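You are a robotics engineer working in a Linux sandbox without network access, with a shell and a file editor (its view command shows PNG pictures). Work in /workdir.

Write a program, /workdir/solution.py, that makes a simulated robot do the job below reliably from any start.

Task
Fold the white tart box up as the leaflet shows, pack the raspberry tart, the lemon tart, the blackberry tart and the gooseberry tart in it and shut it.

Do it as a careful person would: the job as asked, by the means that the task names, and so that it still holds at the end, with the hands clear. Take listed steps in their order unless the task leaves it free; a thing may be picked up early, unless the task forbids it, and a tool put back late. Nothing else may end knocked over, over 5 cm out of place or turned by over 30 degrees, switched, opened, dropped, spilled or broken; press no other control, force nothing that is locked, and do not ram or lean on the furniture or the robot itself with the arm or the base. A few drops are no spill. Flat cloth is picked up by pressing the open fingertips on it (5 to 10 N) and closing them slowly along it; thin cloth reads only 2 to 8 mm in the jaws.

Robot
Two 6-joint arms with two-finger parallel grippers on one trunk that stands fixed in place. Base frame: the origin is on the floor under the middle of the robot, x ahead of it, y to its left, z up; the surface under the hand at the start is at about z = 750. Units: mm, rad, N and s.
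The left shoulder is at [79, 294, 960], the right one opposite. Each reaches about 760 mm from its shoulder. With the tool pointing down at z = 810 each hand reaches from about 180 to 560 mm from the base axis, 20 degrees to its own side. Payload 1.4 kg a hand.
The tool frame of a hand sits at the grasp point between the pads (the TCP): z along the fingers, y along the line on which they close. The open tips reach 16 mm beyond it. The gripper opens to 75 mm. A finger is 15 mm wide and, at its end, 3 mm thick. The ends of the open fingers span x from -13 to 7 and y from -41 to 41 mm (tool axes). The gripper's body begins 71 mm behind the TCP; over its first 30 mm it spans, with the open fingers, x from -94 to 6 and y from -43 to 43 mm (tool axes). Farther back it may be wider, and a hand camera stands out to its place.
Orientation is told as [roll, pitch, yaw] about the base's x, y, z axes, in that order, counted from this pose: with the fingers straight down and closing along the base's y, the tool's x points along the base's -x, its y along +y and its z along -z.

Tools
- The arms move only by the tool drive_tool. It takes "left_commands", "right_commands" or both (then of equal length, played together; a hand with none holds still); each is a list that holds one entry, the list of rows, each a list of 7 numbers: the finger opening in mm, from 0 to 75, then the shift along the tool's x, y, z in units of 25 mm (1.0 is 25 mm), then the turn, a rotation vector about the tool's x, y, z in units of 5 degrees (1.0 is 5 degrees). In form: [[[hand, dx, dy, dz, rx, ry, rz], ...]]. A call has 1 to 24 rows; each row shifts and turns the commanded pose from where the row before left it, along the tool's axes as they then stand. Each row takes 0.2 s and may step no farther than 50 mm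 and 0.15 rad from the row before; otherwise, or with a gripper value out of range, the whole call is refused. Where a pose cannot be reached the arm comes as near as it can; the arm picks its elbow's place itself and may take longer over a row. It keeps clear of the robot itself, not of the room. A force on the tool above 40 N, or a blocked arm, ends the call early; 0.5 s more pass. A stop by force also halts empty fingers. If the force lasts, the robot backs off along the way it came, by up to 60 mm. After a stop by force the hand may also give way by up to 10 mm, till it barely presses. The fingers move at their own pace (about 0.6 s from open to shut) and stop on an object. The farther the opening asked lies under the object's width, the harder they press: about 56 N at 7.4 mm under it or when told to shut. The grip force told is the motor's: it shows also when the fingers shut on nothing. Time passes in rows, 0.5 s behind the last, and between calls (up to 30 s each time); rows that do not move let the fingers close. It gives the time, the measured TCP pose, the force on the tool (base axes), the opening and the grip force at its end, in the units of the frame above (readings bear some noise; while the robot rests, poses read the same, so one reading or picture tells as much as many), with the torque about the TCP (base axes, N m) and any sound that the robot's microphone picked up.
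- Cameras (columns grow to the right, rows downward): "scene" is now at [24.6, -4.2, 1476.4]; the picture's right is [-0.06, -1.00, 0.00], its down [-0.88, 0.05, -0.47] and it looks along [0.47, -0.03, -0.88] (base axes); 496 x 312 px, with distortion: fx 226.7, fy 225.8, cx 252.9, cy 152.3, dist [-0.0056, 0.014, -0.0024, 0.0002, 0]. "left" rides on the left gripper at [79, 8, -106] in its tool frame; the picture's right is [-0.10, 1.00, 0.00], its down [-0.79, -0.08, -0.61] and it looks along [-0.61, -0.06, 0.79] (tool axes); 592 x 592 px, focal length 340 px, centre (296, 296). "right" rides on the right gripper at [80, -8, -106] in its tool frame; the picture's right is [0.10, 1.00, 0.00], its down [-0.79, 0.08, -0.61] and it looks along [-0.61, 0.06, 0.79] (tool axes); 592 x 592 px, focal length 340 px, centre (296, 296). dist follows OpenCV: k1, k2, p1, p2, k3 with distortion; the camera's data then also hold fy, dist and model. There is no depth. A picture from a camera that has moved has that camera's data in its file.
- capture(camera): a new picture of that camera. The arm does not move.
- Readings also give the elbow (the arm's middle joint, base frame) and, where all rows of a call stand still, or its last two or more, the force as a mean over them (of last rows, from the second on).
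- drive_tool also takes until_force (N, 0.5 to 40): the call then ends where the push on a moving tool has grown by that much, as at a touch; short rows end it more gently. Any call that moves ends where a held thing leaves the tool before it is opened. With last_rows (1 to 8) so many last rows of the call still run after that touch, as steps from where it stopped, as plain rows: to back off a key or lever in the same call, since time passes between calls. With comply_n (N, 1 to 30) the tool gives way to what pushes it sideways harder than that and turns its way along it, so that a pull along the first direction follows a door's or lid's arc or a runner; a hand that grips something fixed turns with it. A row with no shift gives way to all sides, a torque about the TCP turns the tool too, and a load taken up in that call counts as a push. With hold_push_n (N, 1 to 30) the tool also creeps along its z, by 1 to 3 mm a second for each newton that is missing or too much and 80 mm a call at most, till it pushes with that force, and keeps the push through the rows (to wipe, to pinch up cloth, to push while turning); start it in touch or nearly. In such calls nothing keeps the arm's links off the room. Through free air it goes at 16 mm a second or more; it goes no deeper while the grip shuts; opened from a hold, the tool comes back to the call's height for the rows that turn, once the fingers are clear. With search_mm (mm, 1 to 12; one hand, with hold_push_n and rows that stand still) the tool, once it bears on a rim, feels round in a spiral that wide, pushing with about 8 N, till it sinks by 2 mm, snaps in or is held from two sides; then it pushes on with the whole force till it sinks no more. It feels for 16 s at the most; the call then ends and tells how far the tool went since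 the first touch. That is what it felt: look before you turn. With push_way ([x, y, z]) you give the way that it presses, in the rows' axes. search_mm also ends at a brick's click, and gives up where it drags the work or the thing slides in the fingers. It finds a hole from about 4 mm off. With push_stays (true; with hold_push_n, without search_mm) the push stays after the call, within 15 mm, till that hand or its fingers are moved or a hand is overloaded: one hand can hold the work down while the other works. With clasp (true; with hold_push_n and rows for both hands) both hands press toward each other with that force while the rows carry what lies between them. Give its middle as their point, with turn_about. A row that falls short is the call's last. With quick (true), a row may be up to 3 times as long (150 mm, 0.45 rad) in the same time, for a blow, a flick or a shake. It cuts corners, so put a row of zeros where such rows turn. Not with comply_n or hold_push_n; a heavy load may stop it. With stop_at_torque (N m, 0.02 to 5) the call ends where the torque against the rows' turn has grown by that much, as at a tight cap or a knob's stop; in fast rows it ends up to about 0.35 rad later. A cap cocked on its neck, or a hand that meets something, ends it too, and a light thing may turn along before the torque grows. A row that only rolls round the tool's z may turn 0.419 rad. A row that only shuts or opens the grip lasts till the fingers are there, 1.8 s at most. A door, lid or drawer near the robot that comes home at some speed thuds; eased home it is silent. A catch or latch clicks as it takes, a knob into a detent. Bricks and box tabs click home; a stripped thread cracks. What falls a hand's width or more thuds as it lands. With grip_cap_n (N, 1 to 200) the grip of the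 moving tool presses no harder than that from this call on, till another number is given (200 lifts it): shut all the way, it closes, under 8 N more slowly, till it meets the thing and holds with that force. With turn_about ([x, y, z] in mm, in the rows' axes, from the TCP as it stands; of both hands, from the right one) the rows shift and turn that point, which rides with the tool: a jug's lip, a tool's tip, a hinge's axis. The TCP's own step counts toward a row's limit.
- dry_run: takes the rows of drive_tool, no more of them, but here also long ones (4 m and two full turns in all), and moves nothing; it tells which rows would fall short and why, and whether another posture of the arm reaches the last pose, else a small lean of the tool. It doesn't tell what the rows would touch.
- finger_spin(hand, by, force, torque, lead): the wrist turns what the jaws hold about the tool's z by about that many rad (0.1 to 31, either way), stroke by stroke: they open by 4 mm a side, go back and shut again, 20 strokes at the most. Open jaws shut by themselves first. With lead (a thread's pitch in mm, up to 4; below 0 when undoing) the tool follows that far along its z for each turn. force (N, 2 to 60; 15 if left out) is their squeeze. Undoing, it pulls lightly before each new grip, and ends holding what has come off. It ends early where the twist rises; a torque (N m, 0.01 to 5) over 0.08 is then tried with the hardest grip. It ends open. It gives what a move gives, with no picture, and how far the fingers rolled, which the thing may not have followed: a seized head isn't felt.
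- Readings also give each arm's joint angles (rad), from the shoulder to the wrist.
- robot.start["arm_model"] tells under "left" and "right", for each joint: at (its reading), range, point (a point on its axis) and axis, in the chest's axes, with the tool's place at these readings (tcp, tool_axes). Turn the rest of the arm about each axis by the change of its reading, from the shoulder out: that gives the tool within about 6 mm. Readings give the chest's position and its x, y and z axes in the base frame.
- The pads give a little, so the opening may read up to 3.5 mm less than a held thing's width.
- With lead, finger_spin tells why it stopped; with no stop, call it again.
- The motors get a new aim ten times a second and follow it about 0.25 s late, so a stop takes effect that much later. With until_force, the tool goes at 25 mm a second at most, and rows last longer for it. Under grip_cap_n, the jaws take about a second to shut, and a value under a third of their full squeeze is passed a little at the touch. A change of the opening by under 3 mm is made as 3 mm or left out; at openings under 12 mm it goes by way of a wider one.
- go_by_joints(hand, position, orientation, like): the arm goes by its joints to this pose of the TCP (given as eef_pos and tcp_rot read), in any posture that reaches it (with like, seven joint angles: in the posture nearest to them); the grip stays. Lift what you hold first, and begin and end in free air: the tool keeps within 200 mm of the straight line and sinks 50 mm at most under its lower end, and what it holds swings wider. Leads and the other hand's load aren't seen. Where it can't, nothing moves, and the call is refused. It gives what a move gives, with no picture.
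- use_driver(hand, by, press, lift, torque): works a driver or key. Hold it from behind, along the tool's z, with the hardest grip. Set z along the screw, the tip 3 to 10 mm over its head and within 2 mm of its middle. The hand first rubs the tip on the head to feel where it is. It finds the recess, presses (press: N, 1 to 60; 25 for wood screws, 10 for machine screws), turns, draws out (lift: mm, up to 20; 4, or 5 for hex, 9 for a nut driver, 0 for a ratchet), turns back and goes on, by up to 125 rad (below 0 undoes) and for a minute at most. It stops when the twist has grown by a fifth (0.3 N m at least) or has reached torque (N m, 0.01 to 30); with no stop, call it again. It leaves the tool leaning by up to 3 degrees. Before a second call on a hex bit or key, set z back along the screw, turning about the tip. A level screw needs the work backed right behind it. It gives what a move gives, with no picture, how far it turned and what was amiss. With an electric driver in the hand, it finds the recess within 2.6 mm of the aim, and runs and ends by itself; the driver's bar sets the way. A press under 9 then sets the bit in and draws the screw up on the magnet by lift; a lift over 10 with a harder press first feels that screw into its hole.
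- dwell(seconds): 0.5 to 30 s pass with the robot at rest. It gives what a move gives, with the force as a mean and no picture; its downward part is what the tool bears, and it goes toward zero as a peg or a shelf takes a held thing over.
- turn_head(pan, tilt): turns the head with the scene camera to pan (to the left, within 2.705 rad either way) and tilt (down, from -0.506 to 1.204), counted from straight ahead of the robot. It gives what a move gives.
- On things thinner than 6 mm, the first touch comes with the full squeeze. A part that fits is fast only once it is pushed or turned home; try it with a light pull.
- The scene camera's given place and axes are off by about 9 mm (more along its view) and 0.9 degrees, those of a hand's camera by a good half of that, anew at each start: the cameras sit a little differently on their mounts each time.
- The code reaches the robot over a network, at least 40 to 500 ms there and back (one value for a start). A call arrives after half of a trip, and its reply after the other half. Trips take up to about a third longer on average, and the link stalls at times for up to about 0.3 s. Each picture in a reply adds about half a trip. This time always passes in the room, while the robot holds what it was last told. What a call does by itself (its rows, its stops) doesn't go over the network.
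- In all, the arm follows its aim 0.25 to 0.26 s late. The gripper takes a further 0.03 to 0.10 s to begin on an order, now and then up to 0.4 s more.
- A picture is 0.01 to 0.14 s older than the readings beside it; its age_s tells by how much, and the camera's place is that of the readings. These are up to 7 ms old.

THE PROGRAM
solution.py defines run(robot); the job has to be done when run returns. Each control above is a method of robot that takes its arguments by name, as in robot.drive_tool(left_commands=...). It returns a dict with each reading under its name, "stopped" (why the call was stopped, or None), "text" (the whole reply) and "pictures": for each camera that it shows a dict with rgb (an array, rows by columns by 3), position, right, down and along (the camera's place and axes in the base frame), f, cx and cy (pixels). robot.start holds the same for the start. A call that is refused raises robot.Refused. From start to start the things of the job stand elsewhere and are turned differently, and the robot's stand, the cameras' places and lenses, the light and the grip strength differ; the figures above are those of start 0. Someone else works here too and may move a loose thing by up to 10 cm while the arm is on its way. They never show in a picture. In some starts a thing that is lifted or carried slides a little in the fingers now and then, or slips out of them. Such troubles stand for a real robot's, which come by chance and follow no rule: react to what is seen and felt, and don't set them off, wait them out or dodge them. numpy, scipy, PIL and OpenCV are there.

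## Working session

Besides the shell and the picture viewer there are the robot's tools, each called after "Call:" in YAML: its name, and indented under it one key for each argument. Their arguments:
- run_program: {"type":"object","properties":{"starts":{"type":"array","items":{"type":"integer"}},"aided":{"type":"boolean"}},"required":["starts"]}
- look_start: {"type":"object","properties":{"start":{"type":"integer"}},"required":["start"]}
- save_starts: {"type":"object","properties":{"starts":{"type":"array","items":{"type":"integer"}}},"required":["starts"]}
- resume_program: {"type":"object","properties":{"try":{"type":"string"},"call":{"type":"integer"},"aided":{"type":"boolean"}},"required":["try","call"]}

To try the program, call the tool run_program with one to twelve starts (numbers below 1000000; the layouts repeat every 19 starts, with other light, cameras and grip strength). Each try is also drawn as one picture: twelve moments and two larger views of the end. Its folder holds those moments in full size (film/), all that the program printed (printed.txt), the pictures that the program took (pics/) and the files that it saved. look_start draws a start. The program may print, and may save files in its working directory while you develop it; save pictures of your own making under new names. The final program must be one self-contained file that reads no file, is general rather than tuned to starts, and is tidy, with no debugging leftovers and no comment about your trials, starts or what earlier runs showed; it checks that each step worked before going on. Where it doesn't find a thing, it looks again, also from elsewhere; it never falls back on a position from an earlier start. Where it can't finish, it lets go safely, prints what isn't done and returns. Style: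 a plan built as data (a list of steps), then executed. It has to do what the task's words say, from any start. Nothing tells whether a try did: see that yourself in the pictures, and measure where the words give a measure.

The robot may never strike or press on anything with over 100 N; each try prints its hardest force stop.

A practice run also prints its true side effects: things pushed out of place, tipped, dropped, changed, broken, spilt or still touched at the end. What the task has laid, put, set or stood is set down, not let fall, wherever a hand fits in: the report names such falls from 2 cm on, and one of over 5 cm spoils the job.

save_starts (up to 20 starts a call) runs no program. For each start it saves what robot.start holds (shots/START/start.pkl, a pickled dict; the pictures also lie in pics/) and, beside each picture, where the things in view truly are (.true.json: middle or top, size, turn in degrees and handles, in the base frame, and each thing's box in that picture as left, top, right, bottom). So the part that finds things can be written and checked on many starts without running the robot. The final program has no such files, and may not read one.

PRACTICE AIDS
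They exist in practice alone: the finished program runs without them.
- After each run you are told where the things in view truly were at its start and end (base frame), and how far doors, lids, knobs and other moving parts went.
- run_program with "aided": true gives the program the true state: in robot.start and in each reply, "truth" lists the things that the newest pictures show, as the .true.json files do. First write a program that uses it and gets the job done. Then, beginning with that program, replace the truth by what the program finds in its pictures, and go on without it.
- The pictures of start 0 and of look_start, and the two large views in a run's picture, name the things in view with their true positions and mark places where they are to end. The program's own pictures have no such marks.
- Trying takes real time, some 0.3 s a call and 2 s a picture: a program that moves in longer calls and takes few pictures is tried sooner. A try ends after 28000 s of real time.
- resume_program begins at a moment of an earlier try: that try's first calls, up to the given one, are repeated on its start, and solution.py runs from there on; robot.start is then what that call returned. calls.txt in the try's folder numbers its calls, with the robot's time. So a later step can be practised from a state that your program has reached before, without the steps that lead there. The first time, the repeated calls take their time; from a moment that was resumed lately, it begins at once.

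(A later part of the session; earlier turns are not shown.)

```bash
cd /workdir && grep -n "TART_GRIP\|TART_JAWS\|holds_tart" -r fin/ && cat fin/8_*.py
```

```text
fin/8_steps.py:539:TART_GRIP, TART_JAWS = 2.5, 47  # The jaws stop at this force, and in any case at this opening.
fin/8_steps.py:591:def route(pick, place, width=TART_JAWS):
fin/8_steps.py:637:def holds_tart(rig, hand):
fin/8_steps.py:676:    rig.go(hand, pick.but(width=pick.width - 6), rest=1, cap=TART_GRIP)
fin/8_steps.py:677:    rig.go(hand, pick.but(width=TART_JAWS - rig.attempt // 2), rest=14)
fin/8_steps.py:678:    if not holds_tart(rig, hand):
fin/8_steps.py:697:        if arm.holding and holds_tart(rig, hand):
# ---------------------------------------------------------------- getting ready


def find_tarts(rig, view):
    """Finds the baking sheet and the tarts that are not packed yet in the head's picture."""
    discs = [disc for disc in find_discs(view, np.array([420, 0]), 450, TABLE + RIM, 0.26)
             if rig.room.depth[rig.room.cells(disc.middle)] > -20]

    def tarts_round(middle):
        near = [disc for disc in discs if np.linalg.norm(disc.middle - middle) < 85]
        return sum(max((likeness(disc, name) for disc in near), default=0) for name in FILLINGS)

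    if rig.sheet is None:
        if not discs:
            raise Trouble("there are no tarts to be seen")
        middles = [(one.middle + other.middle) / 2 for one, other in product(discs, discs)]
        rig.sheet, rig.tarts = rig.room.find_sheet(view, Frame(*max(middles, key=tarts_round)[:2], 0)), {}
    seen = name_tarts(discs, rig.haunts())
    rig.tarts |= {name: middle for name, middle in seen.items() if name not in rig.packed}
    rig.sort_things()


def find_things(rig):
    """Finds the flat blank, the table and the tarts."""
    rig.park(*HANDS)
    for pan, swing in ((-0.1, 60), (-0.35, 180), (0.15, 180)):
        rig.call("turn_head", pan=pan, tilt=1.1)
        rig.room = rig.eye = rig.sheet = None
        with suppress(Trouble):
            find_tarts(rig, rig.survey(reach=260, swing=swing))
            if len(rig.tarts) == len(FILLINGS):
                return
    raise Trouble("the blank and the four tarts are not all to be seen")


def viewpoints(rig, hand):
    """Six poses, all turned differently, from which a hand's camera sees the flat blank."""
    chance, foot = np.random.default_rng(1 + rig.attempt), rig.box.local(rig.arms[hand].chain.points[0])
    for spin in np.linspace(-80, 80, 6):
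        options = []
        for x, y, lean, pitch, roll, slant, far in chance.uniform((-70, -170, 0, -10, -20, 17, 190),
                                                                 (70, 150, 25, 15, 20, 40, 320), (60, 7)):
            facing = np.degrees(np.arctan2(y - foot[1], x - foot[0]))
            rotation = attitude(facing, lean) @ DOWN @ about(EZ, spin) @ about(EX, roll) @ attitude(0, pitch)
            tip = np.array([x, y, 0]) - rotation @ (far * np.array([-sin(slant), 0, cos(slant)]) + CAMERA)
            if tip[2] > 55:
                options.append(Option(hand, far / 100, [Pose(tip, rotation, 75)]))
        worths = np.minimum(rig.comfort([rig.box], options, 35)[0], 30) - [option.cost for option in options]
        yield options[worths.argmax()].poses[0]


def see_blank(view, box, shape):
    """Fits the flat blank in a picture whose camera may lean by some degrees more than it is read."""
    (eye, axes), fits = view.pose, []
    for lean, way in [(0, 0), *product([4], (0, 180, 60, 240, 120, 300))]:
        view.pose, view.spread = (eye, about((cos(way), sin(way), 0), lean) @ axes), np.repeat([0.05, 12.0], 3)
        fit = align(view, box, shape, 70, 14)
        view.pose, view.spread = fit.pose, np.repeat([0.1, 30.0], 3)
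        fits.append(Fit(view, fit.box, shape, [0.01] * 3).refine(6, 4, 2, 2))
        if fits[-1].share > 0.93 and fits[-1].length > 300:
            break
    return max(fits, key=Fit.support)


def calibrate(rig):
    """Learns where the hands and cameras truly are, from pictures of the flat blank."""
    rig.eye = None
    rig.survey()
    guess = rig.box
    for hand in HANDS[::-1]:
        arm, pictures = rig.arms[hand], []
        arm.sightings, tints = [], []
        for pose in viewpoints(rig, hand):
            rig.travel(hand, pose)
            view = rig.view(hand)
            pictures.append(view.rgb)
            fit = see_blank(view, guess, rig.shape)
            if fit.share > 0.75 and fit.length > 250:
                arm.add_sighting(arm.joints(rig.reply), fit)
                tints.append((view.wood, view.white))
        pixels = find_finger_tips(pictures)
        arm.tips = None if pixels is None else ((view.focal, view.centre), pixels, rig.width(hand))
        rig.park(hand)
        if len(arm.sightings) < 3:
            raise Trouble(f"the {hand} hand has seen too little of the blank")
        rig.tints[hand] = np.median(tints, 0)
    view = rig.survey()
    if rig.box.distance(guess) > 8:
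        raise Trouble("the blank has moved")
    rig.box = fit_errors(list(rig.arms.values()), guess)
    view.spread = np.repeat([0.02, 12.0], 3)
    rig.eye = Fit(view, rig.box, rig.shape, [0.01] * 3).refine(30, 20, 12, 7, 4, 4).pose
    find_tarts(rig, rig.survey(reach=10, swing=2))


# ---------------------------------------------------------------- the sides


class Pinch:
    """A hand over a flat side wall, with one finger on the base and the other beyond the wall's edge."""

    def __init__(self, grip):
        panel = PANELS[grip.name]
        self.grip, self.out, self.axis, self.length = grip, panel.out, panel.axis, panel.length
        self.hinge = panel.hinge + panel.axis * grip.along + EZ * CARD / 2
        self.rotation = grip.on(Shape({grip.name: 90})).rotation

    def pose(self, inside, roll, width, height=0, press=0):
        """The inner tip stands so far inside the crease, and the hand is rolled about it."""
        tilt = about(self.axis, roll)
        return Pose(self.hinge - inside * self.out + height * EZ + tilt @ self.out * width / 2, tilt @ self.rotation,
                    width, -press * EZ)

    def span(self, inside, angle, overlap, length=None):
        """Roll and opening for the wall at this angle, with its edge (or a point nearer) so far up the outer finger."""
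        x, z = np.array([cos(angle), sin(angle)]) * (length or self.length) + (inside, 0)
        width = np.sqrt(x * x + z * z - overlap * overlap)
        return np.degrees(np.arctan2(z, x) - np.arctan2(overlap, width)), width

    def biting(self, angle, overlap, width=None, out=0):
        """The upright hand with the wall's edge so far up its outer finger."""
        width = overlap / np.tan(np.radians(angle)) + CARD / sin(angle) if width is None else width
        edge = self.hinge + self.out * (self.length * cos(angle) + CARD / 2 * sin(angle))
        height = self.length * sin(angle) - CARD - overlap
        return Pose(edge + self.out * (out - width / 2) + EZ * height, self.rotation, width)


def pinch_options(rig, sides):
    options = []
    for side in sides:
        for grip in grips(side, (-45, -22, 0, 22, 45), (-12, 0, 12)):
            pinch = Pinch(grip)
            poses = [pinch.pose(20, 0, 75, 30), pinch.pose(20, -2, 75), pinch.pose(14, 34, 58),
                     grip.around(Shape({side: 50}), Shape({side: 90}), 50).back(45)]
            if min(rig.shape.but({side: 0}).gap(pose.balls()[8:], family(side)) for pose in poses) > 3:
                cost = abs(grip.along) / 10 + abs(grip.lean) / 2
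                options += [Option(hand, cost + (hand == "left") * 2, poses, pinch) for hand in HANDS]
    return options


def nick(rig, hand, pinch, angle):
    """Pinches a wall by its edge and rolls the hand, so that the crease keeps a first bend."""
    flat, press = angle < 5, 14
    roll, overlap, squeeze = (-2.2, 0, 13) if flat else (-0.5, pinch.length * sin(angle) + 0.5, 8)
    top = 38 + 1.2 * angle
    rig.go(hand, pinch.pose(20, roll, 75, 6), speed=6, rest=2)
    rig.glance(hand, 12, 3)
    rig.go(hand, pinch.pose(20, roll, 75, 5), rest=1)
    rig.settle(hand)
    rig.go(hand, pinch.pose(20, roll, 75), pinch.pose(20, roll, 75, press=press), speed=3, rest=2)
    press += np.clip(0.6 * (22 - rig.reply[hand + "_contact_force"][2]), -4, 6)
    shutting = [pinch.pose(20 + flat * (width - 75) / 4, roll, width, 0, press) for width in (72, *range(69, 59, -1))]
    rig.go(hand, *shutting[:2], speed=99, cap=200)
    rig.go(hand, *(pose.but(width=0) for pose in shutting[2:]), speed=99, rest=2, cap=squeeze)
    width = rig.width(hand)
    inside = width - pinch.length * cos(angle)
    if inside > 5:
        spans = [(early, width) for early in np.arange(roll, 3, 0.6)]
        spans += [pinch.span(inside, now, overlap) for now in np.arange(angle + 6, top + 1, 2)]
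        rig.go(hand, *(pinch.pose(inside, *span, press=press).but(width=0) for span in spans), speed=99, rest=20)
        roll = pinch.span(inside, top, overlap)[0]
    inside = max(inside, 5)
    opening = np.linspace(rig.width(hand), 75, 5)[1:]
    rig.go(hand, *(pinch.pose(inside, roll, width, press=5) for width in opening), speed=99, cap=200)
    rig.go(hand, pinch.pose(inside, roll, 75), pinch.pose(inside, roll, 75, 8), pinch.pose(inside, 0, 75, 8),
           pinch.pose(20, 0, 75, 30), spin=5)
    rig.shape = rig.shape.but({pinch.grip.name: rest_after(top)})


def bite(rig, hand, pinch, angle):
    """Shuts the upright jaws on a wall that stands up a little, which draws it upright between them."""
    overlap, grip = min(pinch.length * sin(angle) - 4, 14), pinch.grip
    width = pinch.biting(angle, overlap).width
    rig.go(hand, pinch.biting(angle, overlap, 75, 10), speed=5, rest=1)
    rig.go(hand, pinch.biting(angle, overlap, width + 6, 3), speed=4, rest=2, cap=200)
    path = [pinch.biting(now, overlap) for now in (angle, angle, *np.arange(angle, 88.1, 2))]
    rig.go(hand, *(pose.but(width=(pose.width - 12) * (pose.width > 24)) for pose in path), speed=99)
    rig.pause(4)
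    rig.shape = rig.shape.but({grip.name: 50 if rig.width(hand) > 1 else angle})
    let_side_go(rig, hand, Grip(grip.name, grip.along, pinch.length - overlap, grip.lean, grip.flip))


def raise_side(rig, sides):
    """Brings the handiest of these side walls a stage further up."""
    options = pinch_options(rig, sides)
    if max(rig.shape[side] for side in SIDES) > 35:
        ground = np.r_[ON_TABLE * [1, 0.8, 1], [PANELS[sides[0]].out * 150]]
        arrange(rig, [options], (385, -225, -10), ground=ground)
    for i, option in enumerate(options):
        pinch = option.detail
        depth = rig.room.depth[rig.room.cells(rig.box.world(pinch.hinge + 57 * pinch.out))]
        options[i] = option._replace(cost=option.cost + 2 * max(0, 5 - depth) - rig.shape[pinch.grip.name])
    hand, _, poses, pinch = choose(rig, options)
    side = pinch.grip.name
    rig.park(OTHER[hand])
    rig.travel(hand, poses[0])
    rig.sight(hand)
    (bite if rig.shape[side] > 14.5 else nick)(rig, hand, pinch, rig.shape[side])
    rig.inspect({side: (0, 64)})


def fold_side(rig, side):
    """Folds a side wall far over, so that it springs back upright."""
    stages = [rig.shape.but({side: angle}) for angle in (90, 120, 150, 88)]
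    options = grip_options(rig.shape, grips(side, (-45, -20, 0, 20, 45), range(-40, 41, 10), 28), stages, 56)
    option = take_side_to(rig, options, (385, -230, -10) if side == "far side" else (360, -215, -20))
    hand, grip = option.hand, option.detail[0]
    lead(rig, hand, grip, stages[0], stages[2], 4, press=4)
    rig.pause(8)
    lead(rig, hand, grip, stages[2], stages[3], 7, press=2)
    leave(rig, hand, grip.on(stages[3]))
    rig.shape = rig.shape.but({side: 87} | dict.fromkeys(family(side)[1:], -14))
    rig.inspect({side: (44, 100)})


def stand_sides(rig, count):
    """Works on the side walls until so many of them stand."""
    for _ in range(10):
        low = sorted((side for side in SIDES if rig.shape[side] < 80), key=lambda side: -rig.shape[side])
        if len(low) <= len(SIDES) - count:
            return
        if rig.shape[low[0]] > 35:
            fold_side(rig, low[0])
        else:
            raise_side(rig, low)
    raise Trouble("the side wall does not stay up")


def ear_options(rig, ear):
    """Holds on an ear from above. Where the fingers widen toward the crease, they keep farther from it."""
    side, up = PANELS[ear].parent, PANELS[ear].axis @ PANELS[PANELS[ear].parent].out
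    top, depth, lean = (140, 35, 90) if "front" in ear else (149, 39, 80)
    stages = [rig.shape.but({side: 90, ear: angle}) for angle in (max(0, rig.shape[ear]), 45, 90, top, rest_after(top))]
    holds = [Grip(ear, 8 * up, 33, 90 * up, up), Grip(ear, 8 * up, depth, lean * up, -up)]
    return grip_options(rig.shape, holds, stages, 50)


def fold_ears(rig, ears):
    """Turns the ears in while the left hand keeps the blank from spinning."""
    ears, pins, hint = [ear for ear in ears if rig.shape[ear] < 60], [], (390, -260, 0)
    for x, heading, lean, roll in product((-55, 0, 55), range(45, 151, 15), (30, 45, 53), (90, 270)):
        spot = Pose((x, 174, 4.5), about(EZ, heading) @ about(EY, lean) @ attitude(roll))
        pins.append(Option("left", abs(x) / 30 + (lean > 50), [spot.but(shift=40 * EZ), spot]))
    holds = [ear_options(rig, ear) for ear in ears]
    helpers = [beside(rig, pins, choose(rig, options, [Frame(*hint)]), place=Frame(*hint)) for options in holds]
    arrange(rig, holds + helpers, hint)
    pinned = None
    for ear in ears:
        option = choose(rig, ear_options(rig, ear))
        grip, stages = option.detail
        spot = choose(rig, beside(rig, [one._replace(cost=-6) if one.poses is pinned else one for one in pins], option))
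        if spot.poses is not pinned:
            rig.park("right")
            unpin(rig, "left")
            pin(rig, spot, 8)
            pinned = spot.poses
        take(rig, option)
        rig.shape = rig.shape.but({ear: 45})
        lead(rig, "right", grip, stages[0], stages[3], 5.5)
        rig.pause(7)
        lead(rig, "right", grip, stages[3], stages[4], 6)
        leave(rig, "right", grip.on(stages[4]), 30)
        rig.shape = rig.shape.but({ear: stages[4][ear]})
    unpin(rig, "left")
    rig.inspect(dict.fromkeys(ears, (50, 100)))


# ---------------------------------------------------------------- the front and back walls

HEMMED = {"wall top": 81, "inner wall": 99, **dict.fromkeys(("front wall", "far front ear", "near front ear"), 89.5),
          **dict.fromkeys(SIDES, 89.5)}
SPRUNG = {"front wall": 50, "wall top": 50, "inner wall": 60}


def tipping(first, wall, top):
    """The hand's way as it tips the box. It bears down only once it is over the wall, lest the box turn in the jaws."""
    panel, poses = PANELS[wall], []
    for share in np.linspace(0, 1, top // 5 + 1):
        tilt = about(panel.axis, -top * share)
        lift, press = np.interp(share, (0, 0.1, 0.55, 0.8), (0, 7, 7, 0)), np.interp(share, (0.7, 0.95), (0, 6))
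        tip = panel.hinge + tilt @ (first.tip - panel.hinge) + lift * EZ
        poses.append(Pose(tip, tilt @ first.rotation, 0, -press * EZ))
< truncated lines 290-665 >
... its place in the box."""
    rig.tarts[name] = rig.all_tarts()[name]
    rig.packed.pop(name, None)
    find_tarts(rig, rig.survey())
    rig.inspect({})
    hand, _, _, (pick, place) = best_route(rig, name)
    rig.park(OTHER[hand])
    rig.travel(hand, pick.but(shift=(OVER_WALL + 15) * EZ))
    for height, most in ((50, 25), (24, 12)):
        shift = follow_tart(rig, hand, name)
        if name in rig.packed:
            return
        if np.linalg.norm(shift) > most:
            raise Trouble(f"the {name} tart has moved")
        pick = pick.but(shift=shift)
        rig.go(hand, pick.but(shift=height * EZ), speed=10, rest=1)
    rig.settle(hand, within=3)
    rig.go(hand, pick, speed=6, rest=1)
    rig.go(hand, pick.but(width=pick.width - 6), rest=1, cap=TART_GRIP)
    rig.go(hand, pick.but(width=TART_JAWS - rig.attempt // 2), rest=14)
    if not holds_tart(rig, hand):
        raise Trouble(f"the {name} tart is not in the jaws")
    carry_tart(rig, hand, name, pick, place)
    follow_tart(rig, hand, name)
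    if name not in rig.packed:
        raise Trouble(f"the {name} tart is not in its place")


def carry_tart(rig, hand, name, pick, place):
    """Takes the tart in the jaws to the box; if that goes wrong while it is still held, it is put back."""
    arm, way, box = rig.arms[hand], route(pick, place, rig.goal(hand).width), rig.box
    arm.holding = True
    try:
        rig.go(hand, way[0], speed=7)
        rig.go(hand, *way, speed=16, spin=5, rest=1)
        if not (rig.glance(hand) or look_from_way(rig, hand, way) or rig.attempt):
            raise Trouble("the box is not where it should be")
        set_down(rig, hand, place)
    except Trouble:
        if arm.holding and holds_tart(rig, hand):
            way = [pose.seen_from(rig.box, box) for pose in way]
            reached = np.argmin([np.linalg.norm(pose.tip - rig.goal(hand).tip) for pose in way])
            rig.go(hand, *way[reached::-1], speed=16, spin=5)
            set_down(rig, hand, pick.seen_from(rig.box, box))
        raise
    finally:
        rig.tarts[name] = rig.box.world(np.r_[rig.goal(hand).tip[:2], RIM])


def look_from_way(rig, hand, way):
    """Goes back along the way to where more of the box shows, seeks it and returns; says whether it was found."""
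    lookouts = [(i, pose.but(shift=rise * EZ)) for i, pose in enumerate(way) for rise in (20, 55)]
    _, _, (lookout,), i = choose(rig, [Option(hand, rig.prospect(hand, pose)[0] - i / 10, [pose], i)
                                       for i, pose in lookouts])
    rig.go(hand, *way[i:][::-1], lookout, speed=14, spin=5, rest=1)
    seen = rig.glance(hand, 25, 6)
    rig.go(hand, lookout, *way[i:], speed=14, spin=5, rest=1)
    return bool(rig.glance(hand) or seen)


def set_down(rig, hand, pose):
    """Lowers the tart in the jaws to this pose, lets it go and rises."""
    held = pose.but(width=rig.goal(hand).width)
    rig.go(hand, held.but(shift=(rig.goal(hand).tip[2] - pose.tip[2]) * EZ), held.but(shift=30 * EZ), speed=8, rest=1)
    rig.settle(hand, within=4)
    rig.go(hand, held.but(shift=8 * EZ), speed=6)
    rig.arms[hand].holding = False
    rig.go(hand, held, speed=3, rest=2)
    rig.go(hand, pose.but(width=62), rest=8)
    rig.go(hand, pose.but(width=62, shift=(OVER_WALL + 15) * EZ), speed=10, rest=1, cap=200)


def check_tarts(rig):
    """Looks into the box once more; a tart that is not seen in its place is seen to."""
    rig.inspect({})
    lookouts = [Option(hand, lean / 10, [at_tart(np.zeros(2), yaw, lean, 75).but(shift=130 * EZ)])
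                for hand, yaw, lean in product(HANDS, range(0, 360, 30), TART_LEANS)]
    hand, _, (pose,), _ = choose(rig, [option for option in lookouts if rig.shape.gap(option.poses[0].balls()) > 25])
    rig.park(OTHER[hand])
    rig.travel(hand, pose)
    seen = spot_tarts(rig, hand, np.zeros(3))
    for name in FILLINGS:
        if name not in seen or np.abs(seen[name][:2] - SLOTS[name]).max() > 20:
            pack(rig, name)


# ---------------------------------------------------------------- the lid


def slanted(slope, sideways, yaw):
    """A hand whose fingers point down and by slope toward the box's front."""
    return about(EX, slope) @ about(EY, -sideways) @ attitude(yaw)


def lid_options(rig):
    """Ways for a finger tip to raise the lid from behind and bring it over until the wings are between the sides.

    Each row has the angles of the back wall and the lid, how far from its crease the lid is pushed, and the way gone.
    A lid that already leans over is pushed near its crease, so that its wings can ride over the back ears.
    """
    wall, lid = rig.shape["back wall"], max(rig.shape["lid"], 0)
    rows = [(wall - 8, 0, 152, 0), (wall + 10, 3, 160, 0.1), (65, 8, 160, 0.3), (90, 12, 152, 0.5), (91, 30, 130, 0.6),
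            (91, 48, 104, 0.7), (91, 62, 90, 0.8)]
    if lid > 35:
        rows = [(back, over, max(30, 90 * gone - 15), gone) for back, over, _, gone in rows]
    stages = [with_lid(rig.shape, np.clip(back, wall - 8, 91), max(over, lid)) for back, over, _, _ in rows]
    options = []
    for yaw, first, middle, sideways in product(range(0, 360, 45), (50, 70), (30, 45, 60), (0, 25, 40, 55)):
        slopes = np.interp([row[3] for row in rows], (0, 0.5, 1), (first, middle, 38))
        poses = [Pose(stage.point("lid", (-20 * gone, PANELS["lid"].hinge[1] - far, -2)), slanted(slope, sideways, yaw))
                 for stage, (_, _, far, gone), slope in zip(stages, rows, slopes)]
        gap = min(stage.gap(pose.but(shift=-4 * stage.places["lid"][0][:, 2]).balls())
                  for stage, pose in zip(stages, poses))
        if gap > -4:
            options.append(Option("right", (70 - first + abs(45 - middle)) / 10 + max(0, sideways - 40) / 5,
                                  [poses[0].back(50)] + poses))
    return options


def stop_options(rig, hand, spot, slopes, way_in, lids):
    """Ways to stand the finger tips, if possible apart, against a wall and clear of the lid at these angles."""
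    options, stages = [], [with_lid(rig.shape, 90, lid, 60) for lid in lids]
    for slope, sideways, yaw in product(slopes, (0, 20, 40), range(0, 360, 45)):
        apart = yaw % 180 == 90 and not sideways
        pose = Pose(spot, slanted(slope, sideways, yaw), 50 * apart)
        gap = min(stage.gap(pose.balls()[8:]) for stage in stages)
        if gap > 8:
            options.append(Option(hand, max(0, 20 - gap) / 2 + 4 * (not apart) + sideways / 20,
                                  [pose.but(shift=shift) for shift in way_in] + [pose]))
    return options


def tuck_options(rig):
    """Ways for one finger to hold the lid down while the other folds the flap till it lies flat on it and leads it in.

    Each row has the lid's rise, the hand's roll against it, how far the front tip is past the crease, the opening,
    and the pushes along the lid and down. The front finger lets go before it rises, or it would lift the flap.
    """
    rows = ((23, 21, 40, 74, 0, 0), (23, 21, 16, 72, 0, 0), (23, 24, 5, 64, 2, 1), (23, 25, -4, 58, 4, 2),
            (23, 25, -8, 55, 5, 2), (15, 24, -5, 58, 4, 3), (8, 22, -3, 58, 3, 4),
            (5.5, 14, 14, 74, 1, 3), (3, 4, 18, 75, 0, 2), (0, -5, 19, 75, 0, 0))
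    options = []
    for sideways, yaw in [*product((-15, 0, 15, 30), (0, 180)), (-30, 180), (40, 0), (50, 0)]:
        poses = []
        for rise, roll, past, width, along, down in rows:
            rise = rise if rise > 20 else max(rise - 1.5 * (rig.attempt % 3), 0)
            lid = with_lid(rig.shape, 88, 92 - rise)
            front_tip = np.array([0, PANELS["flap"].hinge[1] - past, 0])
            middle = lid.point("lid", front_tip + width / 2 * (cos(roll) * EY + sin(roll) * EZ))
            poses.append(Pose(middle, slanted(rise - roll, sideways, yaw), width,
                              along * lid.places["lid"][0][:, 1] - down * EZ))
        path = [poses[0].but(shift=40 * EZ), *poses, poses[-1].but(shift=50 * EZ)]
        options.append(Option("left", abs(sideways) / 7, path))
    return options


def lid_demands(rig):
    return [lid_options(rig), tuck_options(rig),
            stop_options(rig, "left", (0, 96, 34), (-57, -54, -45), [(0, 15, 30), (0, 8, 0)], (48, 55, 62)),
            stop_options(rig, "right", (0, -95, 48), (35, 45), [(0, -35, 30), (0, -28, 0)], (78,))]


def with_lid(shape, *angles):
    return shape.but(dict(zip((*HINGES, "flap"), angles)))


def see_lid(rig):
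    """Finds how the lid stands: roughly with the head's camera, then from nearby. Tarts show unless it hides them."""
    def doubt_lid():
        back, lid = (rig.shape[hinge] for hinge in HINGES)
        rig.other_shapes = [with_lid(rig.shape, min(back + more, 90), min(lid + more, 92)) for more in (-12, 12)]

    def merit(fit):
        lid, cover = (view.silhouette(fit.box, fit.shape, fit.pose, names) for names in (["lid"], family("lid")))
        missing = view.at((view.votes > 0.9) & ~cover, view.project(fit.box.world(tarts), fit.pose)).mean()
        return fit.support() + 0.4 * fit.covering(fit.shape) - 5 * (fillings & lid).sum() - 1500 * missing

    doubt_lid()
    rig.park(*HANDS)
    view, loose = rig.view("scene"), min(rig.shape["flap"], 66)
    fillings = opened(view.vivid, 4)
    tarts = np.array([plan_grid(middle[:2], 10, 10, RIM) for middle in rig.packed.values()])
    untucked = (31, 0), (45, 0), (45, 17), (48, 33), (49, 44), (68, 45), (86, 45), (86, 68)
    guesses = [with_lid(rig.shape, *angles, loose) for angles in untucked]
    guesses += [with_lid(rig.shape, *angles) for angles in ((52, 55, loose), (52, 55, 0), (87, 83, 100), (88, 92, 92))]
    box = max((align(view, rig.box, guess, 130, 25) for guess in guesses), key=merit).box
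    fits = [Fit(view, box, guess, [8, 8, 3], dict.fromkeys(HINGES, 5.0)) for guess in guesses]
    fit = max((fit.refine(20, 14, 9, 6, 4, 3) for fit in fits), key=merit)
    rig.box, rig.shape = fit.box, fit.shape
    for name in WINGS if is_tucked(fit.shape) else ():
        inside, outside = (fit.shape.but({name: angle}) for angle in (95, 0))
        rig.shape = rig.shape.but({name: 0 if fit.covering(outside) > fit.covering(inside) + 120 else 95})
    doubt_lid()
    rig.inspect({name: (rig.shape[name] - 16, min(rig.shape[name] + 16, 96)) for name in HINGES}, 14, 4)
    rig.other_shapes = []


def lower_lid(rig):
    """Brings the lid over with one hand while the other keeps the box from sliding, and guides the flap in."""
    lids, tucks, fronts, backs = demands = lid_demands(rig)
    if min(rig.worth([rig.box], options).max() for options in demands) < 5:
        arrange(rig, demands, SHUTTING_PLACE, 0.06, BASE)
    partners = [choose(rig, beside(rig, lids, tuck._replace(poses=tuck.poses[:2]), slice(-1, None))) for tuck in tucks]
    tuck, lid = max(zip(tucks, partners), key=lambda pair: rig.worth([rig.box], pair).min())
    front, back = choose(rig, beside(rig, fronts, lid)), choose(rig, beside(rig, backs, tuck))
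    rig.park("right")
    rig.travel("left", front.poses[0])
    rig.go("left", *front.poses, speed=6, rest=1)
    if rig.lag("left") > 12:
        raise Trouble("the front wall is not where it should be")
    rig.travel("right", lid.poses[0])
    try:
        raise_lid(rig, lid.poses)
        rig.go("left", front.poses[-1].but(shift=(0, 45, 20)))
        rig.travel("left", tuck.poses[0], -1)
        rig.go("left", tuck.poses[1], speed=6, rest=2)
        if rig.lag("left") > 14:
            rig.go("left", tuck.poses[0].but(shift=(0, 50, 0)), speed=12)
            raise Trouble("the lid is not where it should be")
    except Trouble:
        reached = np.argmin([np.linalg.norm(pose.tip - rig.goal("right").tip) for pose in lid.poses])
        rig.go("right", *lid.poses[reached::-1], speed=12, spin=5)
        rig.shape = with_lid(rig.shape, 43, 25)
        raise
    rig.shape = with_lid(rig.shape, 88, 69)
    rig.go("right", lid.poses[-1].but(shift=(0, -30, 30)))
    rig.travel("right", back.poses[0], -1)
    rig.go("right", *back.poses[1:], speed=8)
    *folding, flat = tuck.poses[2:6]
    rig.go("left", *folding, flat, speed=3, spin=3)
    rig.go("right", back.poses[-1].but(push=(0, 11, -3)))
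    rig.go("left", flat.but(shift=-5 * EY), speed=3, rest=3)
    felt = (rig.where("left").tip - flat.tip) * EY
    rig.go("left", *(pose.but(shift=felt) for pose in tuck.poses[5:8]), speed=3, spin=3, rest=2)
    rig.settle("left", EZ, 2)
    rig.go("right", back.poses[-1].but(push=(0, 3, -2)))
    rig.go("left", *(pose.but(shift=felt) for pose in tuck.poses[8:-1]), speed=3, spin=3, rest=6)
    rig.go("right", *back.poses[::-1], speed=8)
    rig.go("left", tuck.poses[-1].but(shift=felt), speed=6)
    rig.shape = with_lid(rig.shape, 88, 92, 92)


def raise_lid(rig, poses):
    """Pushes the lid up and over with the right hand, and feels whether a wing catches."""
    for part in (poses[1:-3], *([pose] for pose in poses[-3:])):
        rig.go("right", *part, speed=8, spin=4, rest=2)
        if rig.lag("right") > 13:
            raise Trouble("a wing has caught on the box")
    rig.shape = with_lid(rig.shape, 90, max(62, rig.shape["lid"]))


def press_lid(rig):
    """Presses the lid down level with a finger tip."""
    spots = [Pose((0, 58, 51), slanted(slope, sideways, yaw))
             for slope, sideways, yaw in product((0, -20), (0, 20, 40), range(0, 360, 45))]
    options = [Option(hand, 30 * (1 + spot.rotation[2, 2]), [spot.but(shift=60 * EZ), spot])
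               for spot in spots for hand in HANDS]
    hand, _, (above, level), _ = choose(rig, options)
    rig.park(OTHER[hand])
    rig.travel(hand, above)
    rig.go(hand, level, speed=5, rest=2)
    rig.go(hand, level.but(push=-4 * EZ), rest=12)
    rig.go(hand, level.but(shift=14 * EZ), speed=5)
    rig.go(hand, above)
    rig.shape = with_lid(rig.shape, 88, 92, 92)


def is_tucked(shape):
    return shape["flap"] >= 80 and shape["back wall"] + shape["lid"] > 150


def mend_lid(rig):
    """Bends a wing or the flap again that has given way."""
    if sum(rig.shape[hinge] for hinge in HINGES) < 85:
        rig.inspect(dict.fromkeys(WINGS, (0, 116)))
        for name in WINGS:
            if rig.shape[name] < 85:
                bend_wing(rig, name)
    rig.inspect({"flap": (-20, 84)})
    if rig.shape["flap"] < 45:
        fold_flap(rig, "flap", FLAP_FOLD, SHUTTING_PLACE)


def shut_lid(rig):
    """Shuts the lid from wherever it stands, and looks whether it has stayed shut."""
    if rig.attempt in (1, 3) and sum(rig.shape[hinge] for hinge in HINGES) < 125:
        mend_lid(rig)
    for action in (lower_lid, press_lid)[is_tucked(rig.shape):]:
        action(rig)
        see_lid(rig)
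        if not is_tucked(rig.shape):
            raise Trouble("the flap is not inside the front wall")
    if min(rig.shape[name] for name in WINGS) < 45:
        raise Trouble("a wing has stayed outside")
    if sum(rig.shape[hinge] for hinge in HINGES) < 177 - 2 * rig.attempt:
        raise Trouble("the lid does not lie level")
```

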